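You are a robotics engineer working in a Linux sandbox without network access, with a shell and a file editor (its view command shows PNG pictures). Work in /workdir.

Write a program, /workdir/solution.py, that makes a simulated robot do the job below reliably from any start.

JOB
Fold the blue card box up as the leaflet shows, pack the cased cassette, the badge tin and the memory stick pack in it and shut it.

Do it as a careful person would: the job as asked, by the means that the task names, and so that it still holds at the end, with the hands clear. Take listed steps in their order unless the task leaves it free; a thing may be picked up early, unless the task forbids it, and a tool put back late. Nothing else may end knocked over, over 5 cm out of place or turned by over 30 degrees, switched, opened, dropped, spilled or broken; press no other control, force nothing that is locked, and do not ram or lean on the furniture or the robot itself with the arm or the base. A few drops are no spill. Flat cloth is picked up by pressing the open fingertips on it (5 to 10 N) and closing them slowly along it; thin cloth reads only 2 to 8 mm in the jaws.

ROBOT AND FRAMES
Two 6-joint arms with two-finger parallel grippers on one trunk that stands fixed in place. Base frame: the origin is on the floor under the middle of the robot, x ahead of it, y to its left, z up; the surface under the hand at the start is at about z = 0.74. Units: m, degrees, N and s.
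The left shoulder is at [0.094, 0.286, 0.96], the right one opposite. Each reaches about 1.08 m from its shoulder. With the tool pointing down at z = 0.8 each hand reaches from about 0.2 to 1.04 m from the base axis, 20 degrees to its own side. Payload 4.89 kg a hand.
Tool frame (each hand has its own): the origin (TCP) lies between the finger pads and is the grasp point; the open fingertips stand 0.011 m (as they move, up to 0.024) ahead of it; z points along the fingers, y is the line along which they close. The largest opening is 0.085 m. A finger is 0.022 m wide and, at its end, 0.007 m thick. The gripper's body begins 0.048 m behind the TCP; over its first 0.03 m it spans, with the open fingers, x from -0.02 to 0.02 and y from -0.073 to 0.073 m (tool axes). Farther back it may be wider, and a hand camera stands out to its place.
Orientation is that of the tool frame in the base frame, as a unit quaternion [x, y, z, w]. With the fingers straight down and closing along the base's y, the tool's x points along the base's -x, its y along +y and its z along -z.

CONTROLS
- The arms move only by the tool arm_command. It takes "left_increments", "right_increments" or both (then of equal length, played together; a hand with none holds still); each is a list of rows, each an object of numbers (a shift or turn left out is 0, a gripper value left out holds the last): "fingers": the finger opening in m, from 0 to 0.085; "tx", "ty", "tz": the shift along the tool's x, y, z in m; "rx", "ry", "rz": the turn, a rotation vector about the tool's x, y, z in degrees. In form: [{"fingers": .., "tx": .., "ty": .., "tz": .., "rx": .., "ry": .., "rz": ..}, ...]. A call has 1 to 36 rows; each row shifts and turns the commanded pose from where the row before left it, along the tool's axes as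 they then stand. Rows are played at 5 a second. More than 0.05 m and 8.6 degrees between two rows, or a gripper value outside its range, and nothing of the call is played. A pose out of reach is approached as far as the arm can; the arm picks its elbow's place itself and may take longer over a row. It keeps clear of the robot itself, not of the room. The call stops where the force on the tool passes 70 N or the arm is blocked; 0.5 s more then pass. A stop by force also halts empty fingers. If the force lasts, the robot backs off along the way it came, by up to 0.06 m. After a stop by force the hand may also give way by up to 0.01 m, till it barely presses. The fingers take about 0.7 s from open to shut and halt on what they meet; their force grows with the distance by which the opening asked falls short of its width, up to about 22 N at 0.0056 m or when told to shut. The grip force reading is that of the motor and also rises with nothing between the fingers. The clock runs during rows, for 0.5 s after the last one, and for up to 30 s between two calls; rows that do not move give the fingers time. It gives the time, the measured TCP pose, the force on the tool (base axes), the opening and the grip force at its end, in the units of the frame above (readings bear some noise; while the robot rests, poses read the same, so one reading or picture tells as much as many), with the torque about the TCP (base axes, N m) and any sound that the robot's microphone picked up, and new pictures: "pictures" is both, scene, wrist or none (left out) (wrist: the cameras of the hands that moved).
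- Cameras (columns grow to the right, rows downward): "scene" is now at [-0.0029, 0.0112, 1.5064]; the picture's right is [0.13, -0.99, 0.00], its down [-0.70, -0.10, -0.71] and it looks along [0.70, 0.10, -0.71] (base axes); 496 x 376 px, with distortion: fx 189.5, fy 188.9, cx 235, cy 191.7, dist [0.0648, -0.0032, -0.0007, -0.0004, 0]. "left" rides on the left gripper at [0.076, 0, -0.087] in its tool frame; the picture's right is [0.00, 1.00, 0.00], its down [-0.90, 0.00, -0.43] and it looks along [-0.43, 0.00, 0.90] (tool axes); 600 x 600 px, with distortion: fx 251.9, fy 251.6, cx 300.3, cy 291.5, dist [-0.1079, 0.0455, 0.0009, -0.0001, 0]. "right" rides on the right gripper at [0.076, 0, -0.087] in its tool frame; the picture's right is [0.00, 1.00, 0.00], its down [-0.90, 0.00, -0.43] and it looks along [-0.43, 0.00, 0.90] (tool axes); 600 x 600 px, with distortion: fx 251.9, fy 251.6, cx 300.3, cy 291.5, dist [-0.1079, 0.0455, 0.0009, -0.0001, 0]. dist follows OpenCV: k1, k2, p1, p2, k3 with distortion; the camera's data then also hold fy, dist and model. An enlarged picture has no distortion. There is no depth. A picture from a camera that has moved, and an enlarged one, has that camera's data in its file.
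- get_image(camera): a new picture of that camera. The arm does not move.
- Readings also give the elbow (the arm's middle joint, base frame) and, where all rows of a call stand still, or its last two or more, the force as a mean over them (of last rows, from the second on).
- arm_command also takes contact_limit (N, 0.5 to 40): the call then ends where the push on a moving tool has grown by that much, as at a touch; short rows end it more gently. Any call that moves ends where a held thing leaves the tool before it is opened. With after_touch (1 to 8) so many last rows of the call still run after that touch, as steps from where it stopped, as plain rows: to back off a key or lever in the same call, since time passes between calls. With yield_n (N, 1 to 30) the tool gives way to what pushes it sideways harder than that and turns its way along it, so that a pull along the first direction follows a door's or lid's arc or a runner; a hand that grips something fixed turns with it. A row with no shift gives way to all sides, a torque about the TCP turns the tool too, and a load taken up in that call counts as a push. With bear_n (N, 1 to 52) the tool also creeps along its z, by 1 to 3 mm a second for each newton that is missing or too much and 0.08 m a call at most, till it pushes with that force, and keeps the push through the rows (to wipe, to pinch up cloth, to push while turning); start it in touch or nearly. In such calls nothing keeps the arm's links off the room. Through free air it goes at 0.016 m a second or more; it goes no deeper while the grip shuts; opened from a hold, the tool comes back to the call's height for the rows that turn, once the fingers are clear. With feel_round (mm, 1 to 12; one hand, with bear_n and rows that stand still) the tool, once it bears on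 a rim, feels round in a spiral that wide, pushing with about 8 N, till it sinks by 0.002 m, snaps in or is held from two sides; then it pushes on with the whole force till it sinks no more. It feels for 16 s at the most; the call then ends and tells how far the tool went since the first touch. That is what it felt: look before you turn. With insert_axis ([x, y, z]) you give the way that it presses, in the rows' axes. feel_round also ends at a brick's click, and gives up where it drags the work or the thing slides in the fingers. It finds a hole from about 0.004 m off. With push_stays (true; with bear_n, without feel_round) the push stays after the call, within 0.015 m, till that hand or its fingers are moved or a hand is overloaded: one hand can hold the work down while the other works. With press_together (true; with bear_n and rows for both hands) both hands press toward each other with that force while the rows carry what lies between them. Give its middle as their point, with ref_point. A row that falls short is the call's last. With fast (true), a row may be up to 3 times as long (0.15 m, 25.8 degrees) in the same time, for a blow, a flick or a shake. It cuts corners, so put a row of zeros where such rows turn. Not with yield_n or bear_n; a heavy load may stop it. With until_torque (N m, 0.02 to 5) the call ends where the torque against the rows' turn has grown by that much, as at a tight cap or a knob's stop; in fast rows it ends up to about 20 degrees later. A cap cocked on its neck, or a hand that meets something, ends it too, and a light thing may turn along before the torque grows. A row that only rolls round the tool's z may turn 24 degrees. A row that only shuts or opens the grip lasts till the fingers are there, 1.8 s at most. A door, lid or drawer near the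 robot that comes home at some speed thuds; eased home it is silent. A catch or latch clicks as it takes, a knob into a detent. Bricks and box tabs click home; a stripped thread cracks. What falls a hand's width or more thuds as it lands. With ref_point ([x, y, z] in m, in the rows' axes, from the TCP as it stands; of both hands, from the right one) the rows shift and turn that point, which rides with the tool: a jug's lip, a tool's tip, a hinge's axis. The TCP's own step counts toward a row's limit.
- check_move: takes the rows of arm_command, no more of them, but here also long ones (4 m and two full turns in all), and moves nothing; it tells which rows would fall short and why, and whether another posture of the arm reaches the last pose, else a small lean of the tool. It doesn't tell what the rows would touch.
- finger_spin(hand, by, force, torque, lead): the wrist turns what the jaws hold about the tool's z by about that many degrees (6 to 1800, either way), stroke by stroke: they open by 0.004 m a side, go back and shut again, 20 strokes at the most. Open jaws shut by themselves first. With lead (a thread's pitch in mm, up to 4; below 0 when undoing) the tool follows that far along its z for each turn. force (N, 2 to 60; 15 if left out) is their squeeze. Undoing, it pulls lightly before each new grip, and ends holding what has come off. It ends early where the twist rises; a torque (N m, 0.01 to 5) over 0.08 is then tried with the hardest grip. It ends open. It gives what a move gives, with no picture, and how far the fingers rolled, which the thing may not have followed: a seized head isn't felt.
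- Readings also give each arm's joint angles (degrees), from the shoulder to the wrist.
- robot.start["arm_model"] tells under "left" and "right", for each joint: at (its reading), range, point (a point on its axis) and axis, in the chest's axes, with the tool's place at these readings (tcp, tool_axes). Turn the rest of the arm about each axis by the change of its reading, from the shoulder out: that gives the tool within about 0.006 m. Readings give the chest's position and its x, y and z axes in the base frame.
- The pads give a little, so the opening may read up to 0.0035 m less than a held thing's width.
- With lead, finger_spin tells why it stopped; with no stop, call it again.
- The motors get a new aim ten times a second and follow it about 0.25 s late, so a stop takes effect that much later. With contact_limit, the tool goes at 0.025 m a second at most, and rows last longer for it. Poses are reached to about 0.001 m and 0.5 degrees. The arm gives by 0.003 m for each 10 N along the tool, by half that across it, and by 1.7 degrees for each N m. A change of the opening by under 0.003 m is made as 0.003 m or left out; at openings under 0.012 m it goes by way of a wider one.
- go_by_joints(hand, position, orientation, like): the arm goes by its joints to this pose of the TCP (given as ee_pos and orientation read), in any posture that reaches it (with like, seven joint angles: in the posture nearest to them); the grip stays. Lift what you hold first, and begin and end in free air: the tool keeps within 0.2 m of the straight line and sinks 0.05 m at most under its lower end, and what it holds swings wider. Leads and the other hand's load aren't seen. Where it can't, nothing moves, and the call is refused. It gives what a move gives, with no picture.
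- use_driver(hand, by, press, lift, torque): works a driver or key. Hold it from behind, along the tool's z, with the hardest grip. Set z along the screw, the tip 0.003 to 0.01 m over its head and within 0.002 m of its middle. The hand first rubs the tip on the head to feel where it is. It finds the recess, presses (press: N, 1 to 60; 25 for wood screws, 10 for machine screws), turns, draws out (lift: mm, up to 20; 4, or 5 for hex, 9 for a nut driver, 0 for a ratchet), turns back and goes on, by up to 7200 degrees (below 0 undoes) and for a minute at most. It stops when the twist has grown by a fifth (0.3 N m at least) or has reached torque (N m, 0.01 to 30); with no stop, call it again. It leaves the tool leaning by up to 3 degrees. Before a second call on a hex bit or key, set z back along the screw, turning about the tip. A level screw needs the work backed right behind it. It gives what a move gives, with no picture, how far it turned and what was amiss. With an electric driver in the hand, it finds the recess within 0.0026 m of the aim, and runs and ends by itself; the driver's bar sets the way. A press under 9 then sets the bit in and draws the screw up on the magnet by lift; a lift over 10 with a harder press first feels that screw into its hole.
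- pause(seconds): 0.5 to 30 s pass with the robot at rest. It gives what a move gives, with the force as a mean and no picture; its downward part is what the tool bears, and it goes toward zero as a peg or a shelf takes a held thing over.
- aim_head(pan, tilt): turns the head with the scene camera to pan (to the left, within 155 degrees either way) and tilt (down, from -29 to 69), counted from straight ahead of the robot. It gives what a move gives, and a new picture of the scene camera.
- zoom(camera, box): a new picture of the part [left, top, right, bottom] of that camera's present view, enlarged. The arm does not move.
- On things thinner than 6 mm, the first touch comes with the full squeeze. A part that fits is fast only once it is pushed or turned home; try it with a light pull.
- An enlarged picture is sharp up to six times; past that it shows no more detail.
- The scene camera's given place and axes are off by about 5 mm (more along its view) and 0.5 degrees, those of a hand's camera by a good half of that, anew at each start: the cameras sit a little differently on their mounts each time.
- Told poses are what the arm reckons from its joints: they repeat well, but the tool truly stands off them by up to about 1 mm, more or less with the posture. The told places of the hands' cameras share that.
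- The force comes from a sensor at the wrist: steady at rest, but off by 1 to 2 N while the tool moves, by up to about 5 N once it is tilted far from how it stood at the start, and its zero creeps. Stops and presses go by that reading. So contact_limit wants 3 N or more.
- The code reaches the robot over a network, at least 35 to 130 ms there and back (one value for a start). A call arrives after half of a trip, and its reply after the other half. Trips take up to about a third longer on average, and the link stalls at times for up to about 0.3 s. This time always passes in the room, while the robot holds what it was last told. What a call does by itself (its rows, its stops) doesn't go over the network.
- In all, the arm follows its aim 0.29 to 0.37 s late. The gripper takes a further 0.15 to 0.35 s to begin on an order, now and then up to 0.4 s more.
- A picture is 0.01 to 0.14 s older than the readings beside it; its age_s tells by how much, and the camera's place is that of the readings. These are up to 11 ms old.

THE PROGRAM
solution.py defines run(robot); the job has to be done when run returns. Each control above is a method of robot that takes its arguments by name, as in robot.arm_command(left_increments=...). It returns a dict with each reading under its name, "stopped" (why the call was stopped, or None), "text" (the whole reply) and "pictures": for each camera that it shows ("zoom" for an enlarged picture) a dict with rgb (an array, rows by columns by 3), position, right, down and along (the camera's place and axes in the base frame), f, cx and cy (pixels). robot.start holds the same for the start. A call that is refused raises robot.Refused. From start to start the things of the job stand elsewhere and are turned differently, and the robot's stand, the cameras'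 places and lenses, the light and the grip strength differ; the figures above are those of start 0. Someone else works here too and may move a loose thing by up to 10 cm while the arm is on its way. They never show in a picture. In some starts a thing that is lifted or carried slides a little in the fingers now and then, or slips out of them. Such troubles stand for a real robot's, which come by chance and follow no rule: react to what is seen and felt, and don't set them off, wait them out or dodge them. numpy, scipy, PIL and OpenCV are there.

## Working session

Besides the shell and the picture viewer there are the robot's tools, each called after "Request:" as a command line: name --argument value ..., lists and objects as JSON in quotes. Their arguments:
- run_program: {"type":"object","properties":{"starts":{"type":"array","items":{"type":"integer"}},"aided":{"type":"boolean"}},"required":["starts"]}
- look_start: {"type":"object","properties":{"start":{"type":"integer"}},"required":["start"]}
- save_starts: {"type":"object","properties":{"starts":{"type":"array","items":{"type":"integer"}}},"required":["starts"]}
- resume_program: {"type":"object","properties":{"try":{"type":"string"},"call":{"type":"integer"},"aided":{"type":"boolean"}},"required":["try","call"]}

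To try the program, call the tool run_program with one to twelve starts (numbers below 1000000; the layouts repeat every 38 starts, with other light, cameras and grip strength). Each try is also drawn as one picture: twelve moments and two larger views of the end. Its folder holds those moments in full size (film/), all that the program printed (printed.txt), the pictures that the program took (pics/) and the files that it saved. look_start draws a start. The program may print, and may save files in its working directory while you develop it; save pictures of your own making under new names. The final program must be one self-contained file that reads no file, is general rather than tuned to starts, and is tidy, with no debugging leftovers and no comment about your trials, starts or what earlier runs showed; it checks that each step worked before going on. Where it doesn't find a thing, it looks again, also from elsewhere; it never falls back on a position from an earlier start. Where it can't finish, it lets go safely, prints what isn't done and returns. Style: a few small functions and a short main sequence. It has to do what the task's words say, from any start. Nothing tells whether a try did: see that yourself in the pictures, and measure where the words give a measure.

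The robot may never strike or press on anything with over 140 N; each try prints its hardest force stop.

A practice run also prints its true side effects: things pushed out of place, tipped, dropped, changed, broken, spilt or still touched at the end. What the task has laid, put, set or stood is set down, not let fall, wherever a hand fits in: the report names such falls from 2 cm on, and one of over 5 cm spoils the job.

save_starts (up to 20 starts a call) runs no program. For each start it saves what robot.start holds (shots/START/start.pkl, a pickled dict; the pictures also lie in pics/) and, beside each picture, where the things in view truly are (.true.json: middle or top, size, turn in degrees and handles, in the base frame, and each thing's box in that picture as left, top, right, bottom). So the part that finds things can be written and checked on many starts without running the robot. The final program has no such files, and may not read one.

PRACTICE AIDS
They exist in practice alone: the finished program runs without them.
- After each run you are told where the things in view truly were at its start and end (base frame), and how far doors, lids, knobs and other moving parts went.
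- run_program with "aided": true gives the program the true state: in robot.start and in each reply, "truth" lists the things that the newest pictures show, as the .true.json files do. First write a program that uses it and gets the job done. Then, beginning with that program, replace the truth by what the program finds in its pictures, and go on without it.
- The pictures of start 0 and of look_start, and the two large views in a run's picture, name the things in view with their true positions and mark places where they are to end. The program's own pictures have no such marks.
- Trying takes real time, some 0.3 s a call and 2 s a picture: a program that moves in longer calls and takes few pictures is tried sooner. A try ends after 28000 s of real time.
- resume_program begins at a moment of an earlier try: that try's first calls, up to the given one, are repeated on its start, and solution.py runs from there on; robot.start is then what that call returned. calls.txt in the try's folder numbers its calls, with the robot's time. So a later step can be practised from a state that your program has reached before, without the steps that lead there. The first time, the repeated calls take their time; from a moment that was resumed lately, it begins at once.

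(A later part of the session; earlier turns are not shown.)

Request:
run_program --starts '[123,124,127,115,129,131]'

```text
start 123: the program crashed; ended at 1333 s after 670 calls; force stops 0; side effects: none; picture: runs/102_start123/film.png
truly, at the start (base frame, m): blue card box middle [0.646, -0.173, 0.742], turned 162.0 degrees; cased cassette middle [0.687, 0.114, 0.775], turned -18.0 degrees; blue card box inside top [0.645, -0.174, 0.744], turned 162.0 degrees; badge tin middle [0.476, 0.132, 0.749], turned -93.0 degrees; memory stick pack middle [0.803, 0.102, 0.748], turned 52.0 degrees; cover nut middle [0.654, 0.39, 0.855], turned -90.0 degrees; head cover middle [0.654, 0.39, 0.827], turned -90.0 degrees; tape echo mix knob middle [0.6, 0.306, 0.778], turned to 135.0 degrees (shut 0.0, open 270.0); tape echo repeat knob middle [0.6, 0.348, 0.778], turned to 135.0 degrees (shut 0.0, open 270.0); blue card box left back ear middle [0.727, -0.304, 0.743], turned to -0.0 degrees (shut 90.0, open 0.0); tape echo middle [0.689, 0.39, 0.8], turned -90.0 degrees; blue card box back wall middle [0.614, -0.267, 0.743], turned to 0.1 degrees (shut 90.0, open 0.0); tape echo time knob middle [0.6, 0.39, 0.778], turned to 135.0 degrees (shut 0.0, open 270.0); blue card box left lid wing middle [0.687, -0.393, 0.743], turned to -0.0 degrees (shut 90.0, open 0.0); blue card box lid middle [0.585, -0.356, 0.743], turned to -0.0 degrees (shut 90.0, open 0.0); blue card box left side middle [0.759, -0.21, 0.743], turned to -0.0 degrees (shut 90.0, open 0.0)
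truly, at the end (base frame, m): blue card box middle [0.574, -0.117, 0.741], turned -94.0 degrees; cased cassette middle [0.578, -0.17, 0.751], turned -5.0 degrees; blue card box inside top [0.576, -0.118, 0.743], turned -94.0 degrees; badge tin middle [0.614, -0.08, 0.752], turned -98.0 degrees; memory stick pack middle [0.551, -0.075, 0.751], turned -94.0 degrees; blue card box right lid wing middle [0.569, -0.21, 0.767], turned to 87.6 degrees (shut 90.0, open 0.0); blue card box right side middle [0.567, -0.214, 0.764], turned to 89.8 degrees (shut 90.0, open 0.0); blue card box left side middle [0.581, -0.021, 0.764], turned to 89.9 degrees (shut 90.0, open 0.0); blue card box left lid wing middle [0.583, -0.025, 0.767], turned to 87.6 degrees (shut 90.0, open 0.0); blue card box right back ear middle [0.642, -0.194, 0.764], turned to 90.0 degrees (shut 90.0, open 0.0); blue card box left back ear middle [0.652, -0.052, 0.764], turned to 90.0 degrees (shut 90.0, open 0.0); teal t-shirt middle [0.665, -0.518, 0.766], its own corners (two of the hem, then the upper outer ends) [[0.596, -0.516, 0.746], [0.631, -0.487, 0.741], [0.685, -0.542, 0.741], [0.682, -0.391, 0.753]], the middle of its top edge [0.705, -0.464, 0.743], 19% lying open; blue card box lid middle [0.579, -0.118, 0.785], turned to 91.0 degrees (shut 90.0, open 0.0); blue card box wall top middle [0.501, -0.112, 0.787], turned to 88.8 degrees (shut 90.0, open 0.0); blue card box back wall middle [0.65, -0.123, 0.764], turned to 90.5 degrees (shut 90.0, open 0.0); blue card box inner wall middle [0.504, -0.112, 0.765], turned to 90.3 degrees (shut 90.0, open 0.0)
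truly, parts that move: tape echo mix knob turns from 0 (shut) to 270 (open) degrees: 135 at the start, 135 to 135 on the way, 135 at the end; tape echo repeat knob turns from 0 (shut) to 270 (open) degrees: 135 at the start, 135 to 135 on the way, 135 at the end; blue card box left back ear turns from 90 (shut) to 0 (open) degrees: -0 at the start, -14.9 to 155.7 on the way, 90 at the end; blue card box back wall turns from 90 (shut) to 0 (open) degrees: 0.1 at the start, -0 to 90.5 on the way, 90.5 at the end; tape echo time knob turns from 0 (shut) to 270 (open) degrees: 135 at the start, 135 to 135 on the way, 135 at the end; blue card box left lid wing turns from 90 (shut) to 0 (open) degrees: -0 at the start, -0 to 104.6 on the way, 87.6 at the end; blue card box lid turns from 90 (shut) to 0 (open) degrees: -0 at the start, -10.9 to 91 on the way, 91 at the end; blue card box left side turns from 90 (shut) to 0 (open) degrees: -0 at the start, -0 to 141.6 on the way, 89.9 at the end
Traceback (most recent call last):
  File "solution.py", line 1586, in run
    if 'shut_lid' in TODO: let_go(b)
                           ^^^^^^
NameError: name 'let_go' is not defined

start 124: the program ran to its end; ended at 897 s after 450 calls; force stops 0; side effects: none; picture: runs/102_start124/film.png
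truly, at the start (base frame, m): blue card box middle [0.644, -0.154, 0.742], turned -171.0 degrees; cased cassette middle [0.753, 0.02, 0.775], turned -26.0 degrees; blue card box inside top [0.644, -0.156, 0.743], turned -171.0 degrees; badge tin middle [0.546, 0.116, 0.749], turned -11.0 degrees; memory stick pack middle [0.674, 0.127, 0.748], turned -12.0 degrees; blue card box right lid wing middle [0.566, -0.365, 0.743], turned to -0.0 degrees (shut 90.0, open 0.0); blue card box right back ear middle [0.541, -0.27, 0.742], turned to 0.0 degrees (shut 90.0, open 0.0); cover nut middle [0.654, 0.34, 0.855], turned -90.0 degrees; blue card box lid middle [0.673, -0.345, 0.743], turned to 0.8 degrees (shut 90.0, open 0.0); tape echo mix knob middle [0.6, 0.256, 0.778], turned to 135.0 degrees (shut 0.0, open 270.0); blue card box back wall middle [0.659, -0.252, 0.742], turned to 0.3 degrees (shut 90.0, open 0.0); head cover middle [0.654, 0.34, 0.827], turned -90.0 degrees; tape echo repeat knob middle [0.6, 0.298, 0.778], turned to 135.0 degrees (shut 0.0, open 270.0); blue card box lid flap middle [0.687, -0.434, 0.745], turned to -0.0 degrees (shut 90.0, open 0.0); blue card box right side middle [0.526, -0.172, 0.742], turned to -0.0 degrees (shut 90.0, open 0.0); tape echo time knob middle [0.6, 0.34, 0.778], turned to 135.0 degrees (shut 0.0, open 270.0)
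truly, at the end (base frame, m): blue card box middle [0.443, 0.012, 0.741], turned -65.0 degrees; cased cassette middle [0.49, 0.427, 0.775], turned 0.0 degrees; blue card box inside top [0.445, 0.012, 0.743], turned -65.0 degrees; badge tin middle [0.489, 0.336, 0.749], turned -11.0 degrees; memory stick pack middle [0.491, 0.244, 0.748], turned 0.0 degrees; cover nut middle [0.652, 0.353, 0.855], turned -95.0 degrees; head cover middle [0.652, 0.353, 0.827], turned -95.0 degrees; tape echo repeat knob middle [0.594, 0.316, 0.778], turned to 135.0 degrees (shut 0.0, open 270.0); tape echo mix knob middle [0.591, 0.274, 0.778], turned to 135.0 degrees (shut 0.0, open 270.0); tape echo middle [0.687, 0.35, 0.8], turned -95.0 degrees; blue card box left lid wing middle [0.575, 0.193, 0.743], turned to 0.7 degrees (shut 90.0, open 0.0); blue card box left back ear middle [0.49, 0.146, 0.763], turned to -7.2 degrees (shut 90.0, open 0.0); cracked pinch roller middle [0.59, 0.53, 0.747], turned -90.0 degrees; blue card box right side middle [0.485, -0.077, 0.764], turned to 85.9 degrees (shut 90.0, open 0.0); teal t-shirt middle [0.668, -0.534, 0.763], its own corners (two of the hem, then the upper outer ends) [[0.618, -0.573, 0.746], [0.643, -0.533, 0.741], [0.684, -0.589, 0.741], [0.669, -0.417, 0.769]], the middle of its top edge [0.676, -0.486, 0.742], 22% lying open; blue card box right front ear middle [0.407, -0.082, 0.766], turned to 90.7 degrees (shut 90.0, open 0.0)
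truly, parts that move: blue card box right lid wing turns from 90 (shut) to 0 (open) degrees: -0 at the start, -0 to 1 on the way, 0.8 at the end; blue card box right back ear turns from 90 (shut) to 0 (open) degrees: 0 at the start, -21.9 to 1.2 on the way, -6.7 at the end; blue card box lid turns from 90 (shut) to 0 (open) degrees: 0.8 at the start, -17.8 to 3.1 on the way, -5.8 at the end; tape echo mix knob turns from 0 (shut) to 270 (open) degrees: 135 at the start, 135 to 135 on the way, 135 at the end; blue card box back wall turns from 90 (shut) to 0 (open) degrees: 0.3 at the start, -0.8 to 13.5 on the way, 4.4 at the end; tape echo repeat knob turns from 0 (shut) to 270 (open) degrees: 135 at the start, 135 to 135 on the way, 135 at the end; blue card box lid flap turns from 90 (shut) to 0 (open) degrees: -0 at the start, -0 to 56 on the way, 19 at the end; blue card box right side turns from 90 (shut) to 0 (open) degrees: -0 at the start, -0 to 143.9 on the way, 85.9 at the end
FAILED in fold_ears Trouble('the right back ear springs back to 73 degrees')

start 127: the program ran to its end; ended at 1069 s after 538 calls; force stops 2, the hardest at 70 N; side effects: none; picture: runs/102_start127/film.png
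truly, at the start (base frame, m): blue card box middle [0.71, -0.218, 0.742], turned 168.0 degrees; cased cassette middle [0.746, 0.009, 0.775], turned 5.0 degrees; blue card box inside top [0.71, -0.22, 0.743], turned 168.0 degrees; badge tin middle [0.646, 0.147, 0.749], turned -53.0 degrees; memory stick pack middle [0.881, 0.025, 0.748], turned -119.0 degrees; cover nut middle [0.704, 0.34, 0.855], turned -90.0 degrees; head cover middle [0.704, 0.34, 0.827], turned -90.0 degrees; tape echo mix knob middle [0.65, 0.256, 0.778], turned to 135.0 degrees (shut 0.0, open 270.0); blue card box lid middle [0.671, -0.408, 0.743], turned to 0.3 degrees (shut 90.0, open 0.0); blue card box lid flap middle [0.653, -0.495, 0.745], turned to -0.1 degrees (shut 90.0, open 0.0); tape echo repeat knob middle [0.65, 0.298, 0.778], turned to 135.0 degrees (shut 0.0, open 270.0); teal t-shirt middle [0.724, -0.558, 0.767], its own corners (two of the hem, then the upper outer ends) [[0.67, -0.581, 0.746], [0.695, -0.534, 0.742], [0.734, -0.592, 0.741], [0.722, -0.412, 0.748]], the middle of its top edge [0.764, -0.52, 0.742], 20% lying open; blue card box right lid wing middle [0.563, -0.388, 0.743], turned to -0.0 degrees (shut 90.0, open 0.0); tape echo time knob middle [0.65, 0.34, 0.778], turned to 135.0 degrees (shut 0.0, open 270.0); blue card box left lid wing middle [0.777, -0.433, 0.743], turned to -0.0 degrees (shut 90.0, open 0.0); blue card box back wall middle [0.69, -0.315, 0.742], turned to 0.4 degrees (shut 90.0, open 0.0)
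truly, at the end (base frame, m): blue card box middle [0.596, -0.206, 0.741], turned -131.0 degrees; cased cassette middle [0.542, 0.38, 0.775], turned 0.0 degrees; blue card box inside top [0.598, -0.207, 0.743], turned -131.0 degrees; badge tin middle [0.539, 0.29, 0.749], turned -54.0 degrees; memory stick pack middle [0.54, 0.201, 0.748], turned 180.0 degrees; teal t-shirt middle [0.729, -0.565, 0.763], its own corners (two of the hem, then the upper outer ends) [[0.703, -0.568, 0.746], [0.744, -0.533, 0.742], [0.764, -0.613, 0.741], [0.693, -0.424, 0.75]], the middle of its top edge [0.796, -0.506, 0.754], 21% lying open; blue card box right lid wing middle [0.672, -0.417, 0.744], turned to 0.9 degrees (shut 90.0, open 0.0); cover nut middle [0.704, 0.34, 0.855], turned -90.0 degrees; blue card box right back ear middle [0.603, -0.347, 0.764], turned to -8.4 degrees (shut 90.0, open 0.0); head cover middle [0.704, 0.34, 0.827], turned -90.0 degrees; blue card box left front ear middle [0.588, -0.105, 0.767], turned to 91.0 degrees (shut 90.0, open 0.0); tape echo middle [0.739, 0.34, 0.8], turned -90.0 degrees; blue card box left side middle [0.662, -0.131, 0.764], turned to 83.7 degrees (shut 90.0, open 0.0); blue card box lid middle [0.742, -0.333, 0.744], turned to -6.9 degrees (shut 90.0, open 0.0); blue card box lid flap middle [0.809, -0.392, 0.742], turned to 1.0 degrees (shut 90.0, open 0.0); blue card box right side middle [0.532, -0.279, 0.764], turned to 86.0 degrees (shut 90.0, open 0.0)
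truly, parts that move: tape echo mix knob turns from 0 (shut) to 270 (open) degrees: 135 at the start, 135 to 135 on the way, 135 at the end; blue card box lid turns from 90 (shut) to 0 (open) degrees: 0.3 at the start, -29.5 to 2.1 on the way, -6.9 at the end; blue card box lid flap turns from 90 (shut) to 0 (open) degrees: -0.1 at the start, -5.3 to 7.2 on the way, 1 at the end; tape echo repeat knob turns from 0 (shut) to 270 (open) degrees: 135 at the start, 135 to 135 on the way, 135 at the end; blue card box right lid wing turns from 90 (shut) to 0 (open) degrees: -0 at the start, -0 to 1.5 on the way, 0.9 at the end; tape echo time knob turns from 0 (shut) to 270 (open) degrees: 135 at the start, 135 to 135 on the way, 135 at the end; blue card box left lid wing turns from 90 (shut) to 0 (open) degrees: -0 at the start, -0 to 0.5 on the way, 0.4 at the end; blue card box back wall turns from 90 (shut) to 0 (open) degrees: 0.4 at the start, -1.8 to 21.6 on the way, 5.3 at the end
Looking again, because an arm was stopped: stopped in row 2 (left hand): the force on the tool passed its limit at 70 N (the readings are from after the stop); the commanded pose is now the measured one.
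Looking again, because an arm was stopped: stopped in row 1 (left hand): the force on the tool passed its limit at 70 N (the readings are from after the stop); the commanded pose is now the measured one.
FAILED in fold_ears Trouble('the left back ear springs back to -0 degrees')

start 115: the program crashed; ended at 1306 s after 631 calls; force stops 0; side effects: none; picture: runs/102_start115/film.png
truly, at the start (base frame, m): blue card box middle [0.652, -0.135, 0.741], turned 103.0 degrees; cased cassette middle [0.726, 0.155, 0.775], turned 18.0 degrees; blue card box inside top [0.65, -0.136, 0.743], turned 103.0 degrees; badge tin middle [0.518, 0.165, 0.749], turned 70.0 degrees; memory stick pack middle [0.603, 0.105, 0.748], turned 70.0 degrees; cover nut middle [0.654, 0.39, 0.855], turned -90.0 degrees; head cover middle [0.654, 0.39, 0.827], turned -90.0 degrees; tape echo repeat knob middle [0.6, 0.348, 0.778], turned to 135.0 degrees (shut 0.0, open 270.0); tape echo mix knob middle [0.6, 0.306, 0.778], turned to 135.0 degrees (shut 0.0, open 270.0); tape echo time knob middle [0.6, 0.39, 0.778], turned to 135.0 degrees (shut 0.0, open 270.0); blue card box back wall middle [0.555, -0.158, 0.741], turned to -0.0 degrees (shut 90.0, open 0.0); tape echo middle [0.689, 0.39, 0.8], turned -90.0 degrees; blue card box lid middle [0.464, -0.179, 0.741], turned to -0.0 degrees (shut 90.0, open 0.0); blue card box left back ear middle [0.583, -0.274, 0.741], turned to 0.0 degrees (shut 90.0, open 0.0); blue card box left lid wing middle [0.486, -0.286, 0.741], turned to 0.0 degrees (shut 90.0, open 0.0); blue card box right back ear middle [0.529, -0.042, 0.741], turned to 0.0 degrees (shut 90.0, open 0.0)
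truly, at the end (base frame, m): blue card box middle [0.573, -0.117, 0.741], turned -95.0 degrees; cased cassette middle [0.574, -0.16, 0.751], turned -5.0 degrees; blue card box inside top [0.575, -0.117, 0.743], turned -95.0 degrees; badge tin middle [0.613, -0.079, 0.752], turned 65.0 degrees; memory stick pack middle [0.548, -0.075, 0.751], turned -95.0 degrees; blue card box right lid wing middle [0.568, -0.209, 0.767], turned to 87.6 degrees (shut 90.0, open 0.0); blue card box right side middle [0.565, -0.213, 0.764], turned to 89.9 degrees (shut 90.0, open 0.0); blue card box left side middle [0.581, -0.02, 0.764], turned to 89.4 degrees (shut 90.0, open 0.0); blue card box left lid wing middle [0.583, -0.024, 0.767], turned to 87.5 degrees (shut 90.0, open 0.0); blue card box right back ear middle [0.64, -0.193, 0.764], turned to 91.0 degrees (shut 90.0, open 0.0); tape echo mix knob middle [0.6, 0.306, 0.778], turned to 135.0 degrees (shut 0.0, open 270.0); blue card box left back ear middle [0.651, -0.051, 0.764], turned to 92.0 degrees (shut 90.0, open 0.0); teal t-shirt middle [0.675, -0.508, 0.766], its own corners (two of the hem, then the upper outer ends) [[0.62, -0.531, 0.746], [0.645, -0.484, 0.742], [0.684, -0.542, 0.741], [0.673, -0.362, 0.747]], the middle of its top edge [0.714, -0.47, 0.742], 20% lying open; blue card box lid middle [0.577, -0.117, 0.784], turned to 91.4 degrees (shut 90.0, open 0.0); blue card box wall top middle [0.5, -0.111, 0.787], turned to 88.7 degrees (shut 90.0, open 0.0); blue card box back wall middle [0.649, -0.123, 0.764], turned to 90.6 degrees (shut 90.0, open 0.0)
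truly, parts that move: tape echo repeat knob turns from 0 (shut) to 270 (open) degrees: 135 at the start, 135 to 135 on the way, 135 at the end; tape echo mix knob turns from 0 (shut) to 270 (open) degrees: 135 at the start, 135 to 135 on the way, 135 at the end; tape echo time knob turns from 0 (shut) to 270 (open) degrees: 135 at the start, 135 to 135 on the way, 135 at the end; blue card box back wall turns from 90 (shut) to 0 (open) degrees: -0 at the start, -0.8 to 90.6 on the way, 90.6 at the end; blue card box lid turns from 90 (shut) to 0 (open) degrees: -0 at the start, -0.5 to 91.4 on the way, 91.4 at the end; blue card box left back ear turns from 90 (shut) to 0 (open) degrees: 0 at the start, -19.7 to 158.4 on the way, 92 at the end; blue card box left lid wing turns from 90 (shut) to 0 (open) degrees: 0 at the start, 0 to 105.8 on the way, 87.5 at the end; blue card box right back ear turns from 90 (shut) to 0 (open) degrees: 0 at the start, -20.6 to 158.9 on the way, 91 at the end
Traceback (most recent call last):
  File "solution.py", line 1586, in run
    if 'shut_lid' in TODO: let_go(b)
                           ^^^^^^
NameError: name 'let_go' is not defined

start 129: the program crashed; ended at 1365 s after 672 calls; force stops 0; side effects: none; picture: runs/102_start129/film.png
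truly, at the start (base frame, m): blue card box middle [0.773, -0.111, 0.741], turned 86.0 degrees; cased cassette middle [0.818, 0.088, 0.775], turned 9.0 degrees; blue card box inside top [0.771, -0.111, 0.743], turned 86.0 degrees; badge tin middle [0.777, 0.228, 0.749], turned 110.0 degrees; memory stick pack middle [0.653, 0.109, 0.748], turned -167.0 degrees; cover nut middle [0.704, 0.44, 0.855], turned -90.0 degrees; head cover middle [0.704, 0.44, 0.827], turned -90.0 degrees; tape echo mix knob middle [0.65, 0.356, 0.778], turned to 135.0 degrees (shut 0.0, open 270.0); tape echo repeat knob middle [0.65, 0.398, 0.778], turned to 135.0 degrees (shut 0.0, open 270.0); tape echo time knob middle [0.65, 0.44, 0.778], turned to 135.0 degrees (shut 0.0, open 270.0); blue card box left lid wing middle [0.571, -0.207, 0.741], turned to 0.0 degrees (shut 90.0, open 0.0); tape echo middle [0.739, 0.44, 0.8], turned -90.0 degrees; blue card box lid flap middle [0.491, -0.093, 0.741], turned to 0.0 degrees (shut 90.0, open 0.0); blue card box lid middle [0.58, -0.099, 0.741], turned to 0.0 degrees (shut 90.0, open 0.0); blue card box left back ear middle [0.667, -0.223, 0.741], turned to 0.0 degrees (shut 90.0, open 0.0); blue card box back wall middle [0.674, -0.105, 0.741], turned to -0.0 degrees (shut 90.0, open 0.0)
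truly, at the end (base frame, m): blue card box middle [0.576, -0.106, 0.741], turned -93.0 degrees; cased cassette middle [0.58, -0.148, 0.751], turned -3.0 degrees; blue card box inside top [0.577, -0.107, 0.743], turned -93.0 degrees; badge tin middle [0.614, -0.067, 0.752], turned 104.0 degrees; memory stick pack middle [0.552, -0.063, 0.751], turned 87.0 degrees; blue card box right lid wing middle [0.574, -0.199, 0.768], turned to 87.6 degrees (shut 90.0, open 0.0); blue card box right side middle [0.571, -0.203, 0.764], turned to 89.8 degrees (shut 90.0, open 0.0); blue card box left lid wing middle [0.582, -0.014, 0.768], turned to 87.6 degrees (shut 90.0, open 0.0); blue card box left side middle [0.58, -0.01, 0.764], turned to 89.9 degrees (shut 90.0, open 0.0); blue card box right back ear middle [0.646, -0.181, 0.764], turned to 90.0 degrees (shut 90.0, open 0.0); blue card box left back ear middle [0.652, -0.039, 0.764], turned to 90.0 degrees (shut 90.0, open 0.0); teal t-shirt middle [0.725, -0.458, 0.766], its own corners (two of the hem, then the upper outer ends) [[0.67, -0.481, 0.746], [0.695, -0.434, 0.742], [0.734, -0.492, 0.741], [0.723, -0.312, 0.747]], the middle of its top edge [0.764, -0.42, 0.742], 20% lying open; blue card box lid middle [0.58, -0.107, 0.785], turned to 90.6 degrees (shut 90.0, open 0.0); blue card box wall top middle [0.502, -0.103, 0.787], turned to 88.5 degrees (shut 90.0, open 0.0); tape echo mix knob middle [0.65, 0.356, 0.778], turned to 135.0 degrees (shut 0.0, open 270.0); blue card box lid flap middle [0.509, -0.103, 0.765], turned to 89.7 degrees (shut 90.0, open 0.0)
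truly, parts that move: tape echo mix knob turns from 0 (shut) to 270 (open) degrees: 135 at the start, 135 to 135 on the way, 135 at the end; tape echo repeat knob turns from 0 (shut) to 270 (open) degrees: 135 at the start, 135 to 135 on the way, 135 at the end; tape echo time knob turns from 0 (shut) to 270 (open) degrees: 135 at the start, 135 to 135 on the way, 135 at the end; blue card box left lid wing turns from 90 (shut) to 0 (open) degrees: 0 at the start, 0 to 104 on the way, 87.6 at the end; blue card box lid flap turns from 90 (shut) to 0 (open) degrees: 0 at the start, 0 to 141.9 on the way, 89.7 at the end; blue card box lid turns from 90 (shut) to 0 (open) degrees: 0 at the start, -0.5 to 90.6 on the way, 90.6 at the end; blue card box left back ear turns from 90 (shut) to 0 (open) degrees: 0 at the start, -19.7 to 155.3 on the way, 90 at the end; blue card box back wall turns from 90 (shut) to 0 (open) degrees: -0 at the start, -0.8 to 90.6 on the way, 90.5 at the end
Traceback (most recent call last):
  File "solution.py", line 1586, in run
    if 'shut_lid' in TODO: let_go(b)
                           ^^^^^^
NameError: name 'let_go' is not defined

start 131: the program crashed; ended at 1044 s after 481 calls; force stops 0; side effects: none; picture: runs/102_start131/film.png
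truly, at the start (base frame, m): blue card box middle [0.678, -0.099, 0.741], turned -88.0 degrees; cased cassette middle [0.809, 0.136, 0.775], turned 17.0 degrees; blue card box inside top [0.68, -0.099, 0.743], turned -88.0 degrees; badge tin middle [0.535, 0.109, 0.749], turned 157.0 degrees; memory stick pack middle [0.674, 0.143, 0.748], turned -160.0 degrees; blue card box right front ear middle [0.579, -0.221, 0.741], turned to -0.0 degrees (shut 90.0, open 0.0); blue card box right side middle [0.681, -0.218, 0.741], turned to 0.0 degrees (shut 90.0, open 0.0); tape echo mix knob middle [0.65, 0.356, 0.778], turned to 135.0 degrees (shut 0.0, open 270.0); cover nut middle [0.704, 0.44, 0.855], turned -90.0 degrees; blue card box front wall middle [0.579, -0.102, 0.741], turned to -0.0 degrees (shut 90.0, open 0.0); blue card box wall top middle [0.553, -0.103, 0.741], turned to -0.0 degrees (shut 90.0, open 0.0); tape echo repeat knob middle [0.65, 0.398, 0.778], turned to 135.0 degrees (shut 0.0, open 270.0); head cover middle [0.704, 0.44, 0.827], turned -90.0 degrees; blue card box inner wall middle [0.527, -0.103, 0.741], turned to 0.0 degrees (shut 90.0, open 0.0); blue card box right back ear middle [0.78, -0.215, 0.741], turned to 0.0 degrees (shut 90.0, open 0.0); tape echo time knob middle [0.65, 0.44, 0.778], turned to 135.0 degrees (shut 0.0, open 270.0)
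truly, at the end (base frame, m): blue card box middle [0.573, -0.108, 0.741], turned -93.0 degrees; cased cassette middle [0.577, -0.152, 0.751], turned -4.0 degrees; blue card box inside top [0.575, -0.108, 0.743], turned -93.0 degrees; badge tin middle [0.613, -0.069, 0.752], turned 153.0 degrees; memory stick pack middle [0.551, -0.063, 0.751], turned 87.0 degrees; blue card box right side middle [0.568, -0.204, 0.764], turned to 89.6 degrees (shut 90.0, open 0.0); blue card box right lid wing middle [0.57, -0.2, 0.767], turned to 87.6 degrees (shut 90.0, open 0.0); blue card box left side middle [0.579, -0.011, 0.764], turned to 89.5 degrees (shut 90.0, open 0.0); blue card box left lid wing middle [0.581, -0.015, 0.767], turned to 87.6 degrees (shut 90.0, open 0.0); blue card box right back ear middle [0.642, -0.183, 0.764], turned to 90.0 degrees (shut 90.0, open 0.0); blue card box left back ear middle [0.651, -0.041, 0.764], turned to 90.0 degrees (shut 90.0, open 0.0); teal t-shirt middle [0.725, -0.458, 0.766], its own corners (two of the hem, then the upper outer ends) [[0.67, -0.481, 0.746], [0.695, -0.434, 0.742], [0.734, -0.492, 0.741], [0.723, -0.312, 0.747]], the middle of its top edge [0.764, -0.42, 0.742], 20% lying open; blue card box lid middle [0.578, -0.108, 0.784], turned to 91.5 degrees (shut 90.0, open 0.0); blue card box wall top middle [0.5, -0.103, 0.787], turned to 88.9 degrees (shut 90.0, open 0.0); blue card box back wall middle [0.65, -0.112, 0.764], turned to 90.5 degrees (shut 90.0, open 0.0); tape echo mix knob middle [0.65, 0.356, 0.778], turned to 135.0 degrees (shut 0.0, open 270.0)
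truly, parts that move: blue card box right front ear turns from 90 (shut) to 0 (open) degrees: -0 at the start, -25.1 to 157.1 on the way, 89.6 at the end; blue card box right side turns from 90 (shut) to 0 (open) degrees: 0 at the start, 0 to 145 on the way, 89.6 at the end; tape echo mix knob turns from 0 (shut) to 270 (open) degrees: 135 at the start, 135 to 135 on the way, 135 at the end; blue card box front wall turns from 90 (shut) to 0 (open) degrees: -0 at the start, -0.3 to 90.7 on the way, 89.3 at the end; blue card box wall top turns from 90 (shut) to 0 (open) degrees: -0 at the start, -0 to 91.2 on the way, 88.9 at the end; tape echo repeat knob turns from 0 (shut) to 270 (open) degrees: 135 at the start, 135 to 135 on the way, 135 at the end; blue card box inner wall turns from 90 (shut) to 0 (open) degrees: 0 at the start, 0 to 151.3 on the way, 90.2 at the end; blue card box right back ear turns from 90 (shut) to 0 (open) degrees: 0 at the start, -25.1 to 157.8 on the way, 90 at the end
Traceback (most recent call last):
  File "solution.py", line 1586, in run
    if 'shut_lid' in TODO: let_go(b)
                           ^^^^^^
NameError: name 'let_go' is not defined
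```

```bash
cd /workdir; for s in 124 127; do echo "## $s"; grep -v "edge\|calib\|above\|pick\|held thing" runs/102_start$s/log.txt | cut -c1-130 | awk '/look/ && !/=/ {next} {print}' | head -70; done; echo; grep -E "caught|peel|drag|teal|==|flap|wing" runs/102_start123/log.txt | head -24 | cut -c1-120
```

```text
## 124
0 == survey t=0
23 limits -435.0 850.0 430.0
23 == free_blank t=41
25 caught 292 [ 27.1 294.2]
26 teal 4399 [ 689.5 -571.8]
121 drag [-17.8  76.4] 0
128 caught 276 [ 27.6 294.7]
131 drag [-11.4  48.7] 0
138 caught 283 [ 28.2 294.3]
170 peel [-15. 275.] [ 28.6 319.3]
177 caught 6 [ 13.2 311.2]
208 peel [  0. 280.] [ 12.3 319.5]
215 caught 0 
216 teal 4367 [ 677.3 -556.6]
218 look 0.78 626.0,-69.3,-169.2 flap=4 lw=-1 rw=1
220 limits -420.0 845.0 425.0
220 == make_room t=436
234 == bring_blank t=457
239 drag [-48.2  18.1] 0
248 drag [-16.1   2.8] 30
258 drag [-22.1 -10.4] 30
268 drag [-25.5 -18.6] 30
278 drag [-23.7 -19.1] 30
288 drag [-14.8 -15.3] 30
299 drag [-11.3 -15.1] 19
308 drag [ -8.9 -16.5] 10
326 == fold_sides t=596
346 look 0.81 530.9,-98.5,-94.8 rs=86 rfe=-10 rbe=-9
372 look 0.78 525.3,-116.5,-90.2 ls=85 lfe=-8 lbe=0
372 == fold_ears t=705
386 look 0.78 525.9,-117.0,-90.2 rs=86 rfe=90
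401 look 0.71 527.6,-83.7,-76.4 rs=87 rbe=83
416 LOOK FAILED 0.23 527.6,-83.7,-76.4 rs=87 rbe=86
420 look 0.71 519.2,-52.0,-63.2 rs=87 rbe=-6
432 LOOK FAILED 0.21 519.2,-52.0,-63.2 rs=87 rbe=86
436 look 0.71 495.0,-23.1,-58.0 rs=86 rbe=-6
450 look 0.63 444.3,9.7,-64.5 rs=89 rbe=73
450 FAILED Traceback (most recent call last):
  File "solution.py", line 1583, in run
    try: st(b)
         ~~^^^
  File "solution.py", line 1179, in fold_ears
    bend(bench, NAME[hand] + ear, 84, 160, 5, turn_ear(bench, hand, end), [NAME[hand] + ' side'])
    ~~~~^^^^^^^^^^^^^^^^^^^^^^^^^^^^^^^^^^^^^^^^^^^^^^^^^^^^^^^^^^^^^^^^^^^^^^^^^^^^^^^^^^^^^^^^^
  File "solution.py", line 1096, in bend
    raise Trouble('the %s springs back to %.0f degrees' % (name, bench.box[name]))
<run_path>.Trouble: the right back ear springs back to 73 degrees

## 127
0 == survey t=0
23 limits -430.0 1100.0 630.0
23 == free_blank t=43
25 caught 1041 [-53.8 259.5]
26 teal 4581 [ 739.4 -572.1]
97 drag [-35.4  98.4] 0
104 caught 974 [-49.9 262.8]
107 drag [-16.9  47. ] 0
114 caught 963 [-49.3 263.4]
125   STOP stopped in row 2 (left hand): the force on the tool passed its limit at 70 N (the readings
135 caught 623 [-58.  268.9]
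147   STOP stopped in row 1 (left hand): the force on the tool passed its limit at 70 N (the readings
157 caught 504 [-59.9 274.9]
160 drag [-20.3  56.4] 0
167 caught 505 [-54.9 278.7]
199 peel [ -0. 270.] [-62.3 316.5]
206 caught 298 [-53.6 292.9]
209 drag [-16.9  47. ] 0
216 caught 289 [-51.5 293.5]
248 peel [-10. 280.] [-51.  320.5]
255 caught 92 [-37.9 302.4]
258 drag [-16.9  47. ] 0
265 caught 0 
266 teal 3966 [ 721.8 -526.7]
276 teal 4118 [ 746.  -571.2]
278 look 0.79 640.7,-51.9,-178.1 flap=-5 lw=1 rw=3
280 limits -405.0 1100.0 630.0
280 == make_room t=564
294 == bring_blank t=587
299 drag [27.   1.9] 30
309 drag [7.4 1.5] 30
319 drag [-5.5 -2.6] 30
328 drag [-10.9  -5.7] 30
337 drag [-14.1 -14.5] 30
346 drag [-16.6 -22.9] 29
356 drag [-12.9 -20. ] 15
374 == fold_sides t=705
394 look 0.88 613.1,-96.0,-96.5 rs=86 rfe=-12 rbe=-6
422 look 0.82 607.1,-115.7,-90.8 ls=86 lfe=0 lbe=0
429 == fold_ears t=833
443 look 0.81 605.9,-115.6,-90.3 rs=87 rfe=86
459 look 0.80 607.1,-82.7,-76.6 rs=87 rbe=86
474 look 0.72 608.0,-82.7,-76.7 ls=79 lfe=87
489 LOOK FAILED 0.09 608.0,-82.7,-76.7 ls=79 lbe=86
493 look 0.81 615.6,-114.5,-90.0 ls=82 lbe=1
509 look 0.82 619.8,-145.3,-104.8 ls=83 lbe=-1
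523 look 0.77 611.7,-176.4,-118.8 ls=84 lbe=-0
538 look 0.76 595.1,-205.5,-131.8 ls=84 lbe=-0
538 FAILED Traceback (most recent call last):
  File "solution.py", line 1583, in run
    try: st(b)
         ~~^^^
  File "solution.py", line 1179, in fold_ears
    bend(bench, NAME[hand] + ear, 84, 160, 5, turn_ear(bench, hand, end), [NAME[hand] + ' side'])
    ~~~~^^^^^^^^^^^^^^^^^^^^^^^^^^^^^^^^^^^^^^^^^^^^^^^^^^^^^^^^^^^^^^^^^^^^^^^^^^^^^^^^^^^^^^^^^
  File "solution.py", line 1096, in bend
    raise Trouble('the %s springs back to %.0f degrees' % (name, bench.box[name]))
<run_path>.Trouble: the left back ear springs back to -0 degrees


0 == survey t=0
23 == free_blank t=41
25 caught 843 [-88.4 239. ]
26 teal 4453 [ 691.1 -521.5]
120 drag [-18.6  46.4] 0
128 caught 806 [-87.6 243.8]
160 peel [-30. 255.] [-109.2  273.4]
167 caught 147 [-89.9 280. ]
170 drag [-18.6  46.4] 0
177 caught 0 
178 teal 4090 [ 680.7 -527.8]
180 look 0.81 615.0,-89.7,-189.5 flap=-4 lw=0 rw=2
182 == make_room t=346
196 == bring_blank t=367
201 drag [14.8 38.8] 30
211 drag [-8.4  1.3] 30
221 drag [-16.4  -6.1] 30
232 drag [-22.8 -14.5] 30
241 drag [-23.1 -18.1] 30
250 drag [-20.5 -16.1] 30
259 drag [-16.5 -18.6] 30
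268 drag [-10.5 -12.8] 16
285 == fold_sides t=501
340 == fold_ears t=626
```

```bash
cd /workdir; grep -E " (peel|press|push):" runs/102_start127/full.txt | cut -c1-110 | head -70; cat src/h_front.py | head -75
```

```text
120 peel:996 L[446,-549,299]F[0,-0,0]w85 R[-61,327,23]F[-0,-1,-0]w8 
121 peel:997 L[13,184,115]F[-1,-1,-1]w0 R[-61,327,23]F[-0,-1,-1]w8 
122 press:153 L[5,253,15]F[-0,-2,1]w0 R[-61,327,22]F[-1,-0,-1]w8 
123 push:148 L[4,253,9]F[2,-5,27]w0 R[-61,327,23]F[-1,-1,-2]w8 
124 push:148 L[4,253,9]F[4,-5,34]w0 R[-60,327,23]F[-1,-1,-2]w8 
141 peel:996 L[492,-543,299]F[-1,-1,-0]w85 R[-101,298,22]F[-1,-1,0]w10 
142 peel:997 L[9,188,117]F[-1,-1,-1]w0 R[-101,298,23]F[-0,-1,1]w10 
143 press:153 L[-5,256,15]F[-1,-2,-1]w0 R[-101,298,22]F[-0,-0,1]w10 
144 push:148 L[-5,257,10]F[4,-4,21]w0 R[-101,298,23]F[-1,-1,0]w10 
145 push:148 L[-5,257,10]F[4,-4,31]w0 R[-101,298,23]F[-0,-1,0]w10 
146 push:148 L[-7,258,10]F[4,-4,39]w0 R[-101,298,23]F[-0,-1,0]w10 
173 peel:996 L[340,-609,302]F[-0,-1,0]w85 R[-62,325,23]F[-1,-0,0]w8 
174 peel:997 L[4,209,120]F[-1,-1,-1]w0 R[-62,325,23]F[-1,-1,1]w8 
175 press:153 L[5,278,20]F[-1,-1,-1]w0 R[-62,325,23]F[-1,-0,0]w8 
176 push:148 L[4,278,10]F[2,-5,16]w0 R[-62,325,24]F[-0,-0,0]w8 
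177 push:148 L[4,279,10]F[3,-6,29]w0 R[-62,325,24]F[-1,-0,0]w8 
178 push:148 L[3,280,9]F[1,-1,34]w0 R[-62,325,24]F[-0,-0,0]w8 
179 push:148 L[3,280,9]F[2,-3,34]w0 R[-62,325,24]F[-1,-0,0]w8 
180 push:148 L[3,280,9]F[2,-3,35]w0 R[-62,325,24]F[-1,-0,0]w8 
181 push:148 L[3,280,9]F[2,-3,35]w0 R[-62,325,24]F[-1,-0,0]w8 
182 peel:1000 L[3,280,9]F[2,-3,35]w0 R[-62,315,33]F[-1,0,-0]w8 
183 peel:1000 L[3,280,9]F[2,-3,34]w0 R[-62,315,43]F[-1,0,-0]w8 
184 peel:1000 L[3,280,9]F[2,-3,35]w0 R[-62,315,53]F[-1,-0,-0]w8 
185 peel:1000 L[3,280,9]F[2,-3,34]w0 R[-62,315,62]F[-1,-0,0]w8 
186 peel:1000 L[3,280,9]F[2,-3,34]w0 R[-62,315,72]F[-1,-0,-1]w8 
187 peel:1000 L[3,280,9]F[2,-3,34]w0 R[-61,315,82]F[-1,-0,-1]w8 
188 peel:1000 L[3,280,9]F[2,-3,34]w0 R[-62,316,92]F[-0,-1,-2]w8 
189 peel:1000 L[3,280,9]F[2,-3,35]w0 R[-62,315,101]F[-0,-1,-3]w8 
190 peel:1000 L[3,280,9]F[2,-3,34]w0 R[-62,315,111]F[-0,-2,-5]w8 
191 peel:1000 L[3,280,9]F[2,-3,35]w0 R[-62,315,120]F[-0,-2,-6]w8 
192 peel:1000 L[3,280,9]F[2,-3,35]w0 R[-62,314,130]F[0,-2,-8]w8 
193 peel:1000 L[3,281,9]F[1,-2,34]w0 R[-62,314,139]F[0,-3,-10]w8 
194 peel:1000 L[3,281,9]F[1,1,35]w0 R[-61,313,147]F[0,-4,-14]w8 
195 peel:1000 L[3,282,9]F[1,2,36]w0 R[-62,313,157]F[0,-4,-13]w8 
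196 peel:1003 L[3,282,9]F[0,2,35]w0 R[-63,370,20]F[0,-4,9]w8 
199 peel:1006 L[4,278,18]F[-1,-1,-1]w0 R[-63,373,136]F[-1,-0,0]w60 
222 peel:996 L[342,-578,298]F[0,0,1]w85 R[-53,328,25]F[-1,-1,-0]w4 
223 peel:997 L[-11,217,118]F[-1,-1,-0]w0 R[-52,328,25]F[-1,-1,0]w4 
224 press:153 L[-10,286,17]F[-1,-1,0]w0 R[-52,328,25]F[-1,-1,0]w4 
225 push:148 L[-10,286,9]F[2,-4,19]w0 R[-51,328,26]F[-1,-1,0]w4 
226 push:148 L[-10,286,9]F[5,-7,31]w0 R[-52,328,25]F[-1,-1,0]w4 
227 push:148 L[-10,286,9]F[6,-8,38]w0 R[-52,328,26]F[-1,-1,0]w4 
228 push:148 L[-11,286,8]F[7,-9,41]w0 R[-52,328,26]F[-1,-1,0]w4 
229 push:148 L[-11,286,8]F[7,-8,40]w0 R[-52,328,26]F[-1,-1,0]w4 
230 push:148 L[-11,286,8]F[7,-8,41]w0 R[-52,328,26]F[-1,-1,0]w4 
231 peel:1000 L[-11,286,8]F[7,-8,41]w0 R[-52,318,34]F[-1,-0,-0]w4 
232 peel:1000 L[-11,286,8]F[6,-7,40]w0 R[-52,319,44]F[-1,-0,-2]w4 
233 peel:1000 L[-11,286,8]F[6,-8,41]w0 R[-52,318,53]F[-0,-1,-5]w4 
234 peel:1000 L[-11,287,8]F[7,-8,41]w0 R[-52,318,62]F[-0,-2,-8]w4 
235 peel:1000 L[-12,288,10]F[4,-6,49]w0 R[-52,318,72]F[0,-2,-9]w4 
236 peel:1000 L[-13,288,8]F[1,-2,40]w0 R[-52,317,79]F[1,-3,-12]w4 
237 peel:1000 L[-13,288,8]F[1,-2,40]w0 R[-51,317,87]F[1,-4,-18]w4 
238 peel:1000 L[-13,288,8]F[-0,-2,39]w0 R[-52,318,104]F[-1,-0,-0]w4 
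239 peel:1000 L[-13,288,8]F[0,-2,39]w0 R[-53,318,113]F[-1,-0,0]w4 
240 peel:1000 L[-13,288,8]F[-0,-1,39]w0 R[-52,318,124]F[-0,-0,0]w4 
241 peel:1000 L[-13,288,8]F[1,-3,39]w0 R[-52,318,134]F[-1,-0,-0]w4 
242 peel:1000 L[-13,288,8]F[0,-2,39]w0 R[-52,318,144]F[-1,-0,-0]w4 
243 peel:1000 L[-13,288,8]F[0,-3,40]w0 R[-52,318,154]F[-1,-0,-0]w4 
244 peel:1000 L[-13,288,8]F[0,-2,39]w0 R[-52,318,163]F[-0,0,-0]w4 
245 peel:1003 L[-13,288,8]F[-0,-2,39]w0 R[-52,374,19]F[-1,-1,2]w4 
248 peel:1006 L[-10,286,15]F[-1,-1,-1]w0 R[-53,376,138]F[-0,-0,-0]w61 
376 press:153 L[-33,-1,15]F[-0,1,0]w85 R[163,-0,90]F[-0,1,-0]w0 
377 push:148 L[-32,-1,6]F[-3,-4,26]w86 R[163,-1,90]F[-0,1,0]w0 
378 push:148 L[-32,-0,6]F[-3,-6,32]w86 R[163,-0,90]F[-0,1,0]w0 
379 push:148 L[-32,-0,6]F[-3,-7,36]w86 R[163,-1,90]F[-0,1,0]w0 
382 push:148 L[-32,0,6]F[-5,-6,36]w86 R[153,0,1]F[21,-1,5]w0 
383 push:148 L[-33,0,6]F[-6,-5,36]w86 R[152,0,1]F[24,-1,7]w0 
403 press:153 L[-163,-1,90]F[0,-0,1]w0 R[32,1,16]F[-0,0,0]w85 
404 push:148 L[-163,-1,91]F[0,0,0]w0 R[32,1,7]F[-1,-6,30]w86 
405 push:148 L[-163,-1,91]F[0,0,0]w0 R[32,1,6]F[-1,-7,37]w86 


FRONT_BACK = 105                 # the base's middle behind the table's edge while the front is folded
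FRONT, INNER = -76.5, -128.3     # v of the front wall's crease, and of the inner wall's while that lies flat


def poking(frame, u, v, z, lean):
    """The shut left fingers leaning toward the robot, with the far corner of their tip at u, v, z."""
    return frame.tip(u, v - 6.5 * cos(lean), z - 6.5 * sin(lean), attitude(-90, lean, 270))


def under_panel(frame, u, crease, radius, angle, lean, beyond=0):
    """The left fingers on the outside of a panel that juts over the table's edge, their tip `beyond` that point."""
    return poking(frame, u, crease - radius * cos(angle) - 1.5 * sin(angle) + beyond * sin(lean),
                  1.5 + radius * sin(angle) - 1.5 * cos(angle) - beyond * cos(lean), lean)


def holding_floor(frame, hand, v):
    """Shut fingers on the tray's floor, leaning out of the other hand's way."""
    return frame.tip(15 * hand, v, 7, attitude(90 * hand, 22, 90 - 30 * hand))


def crease_inner_wall(bench):
    """crease the inner wall so that it will roll in"""
    arms = bench.arms

    def stroke(over, wait):
        frame, early = bench.frame, bench.box['inner wall'] < 35
        over = min(over, 94 if early else 165)
        hold = frame.tip(40, -116, CARD, attitude(180)) if early else holding_floor(frame, RIGHT, -20)

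        def on_face(angle):
            return under_panel(frame, -40, INNER, np.interp(angle, [80, 105, 150], [33, 27, 30]), angle,
                               20 if early else 15)

        arms.move({LEFT: poking(frame, -40, -195, 110, 35), RIGHT: raised(hold, 90)})
        arms.move({LEFT: [poking(frame, -40, v, -35, 35) for v in (-195, -158)]})
        arms.press(RIGHT, hold, 35)
        arms.move({LEFT: [under_panel(frame, -40, INNER, 46, a, 35 - a / 4, 26 - a / 5) for a in range(0, 61, 10)]
                   + [on_face(a) for a in np.linspace(70, over, 10)]}, step=5)
        arms.wait(wait)
        arms.move({LEFT: [on_face(a) for a in np.linspace(over, 70, 6)] + [poking(frame, -40, -185, 30, 20)]})
        arms.move({RIGHT: raised(hold, 6)}, step=5)

    slide(bench, max(bench.work_x, bench.edge + FRONT_BACK))
    bend(bench, 'inner wall', 38, 94, 3, stroke)
    bend(bench, 'inner wall', 76, 160, 6, stroke)


def raise_front(bench):
    """The stroke that lifts the front wall from under its overhang."""
    arms = bench.arms

    def stroke(over, wait):
        frame, over = bench.frame, min(over, 95)
        hold = holding_floor(frame, RIGHT, 55)
        arms.move({LEFT: poking(frame, 0, -170, 110, 35), RIGHT: raised(hold, 85)})
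        arms.move({LEFT: [poking(frame, 0, -170, 10, 35), poking(frame, 0, -140, -13, 35)]})
        arms.press(RIGHT, hold, 35)
        arms.move({LEFT: [under_panel(frame, 0, FRONT, 52, a, 35 - a / 5, 18) for a in range(0, 61, 10)]
                   + [under_panel(frame, 0, FRONT, 35, a, 20) for a in np.linspace(70, over, 4)]}, step=5)
        arms.wait(wait)
        arms.move({LEFT: [under_panel(frame, 0, FRONT, 35, a, 20) for a in (80, 65, 50, 40)]
                   + [poking(frame, 0, -140, 30, 20)]})
        arms.move({RIGHT: raised(hold, 6)}, step=5)
    return stroke


def roll_in(bench, hand):
    """One hand stands the front wall up and pinches the inner wall down; the other presses the tabs home.

    Gives False if the jaws catch the inner wall by its edge instead.
    """
    arms, frame = bench.arms, bench.frame
```

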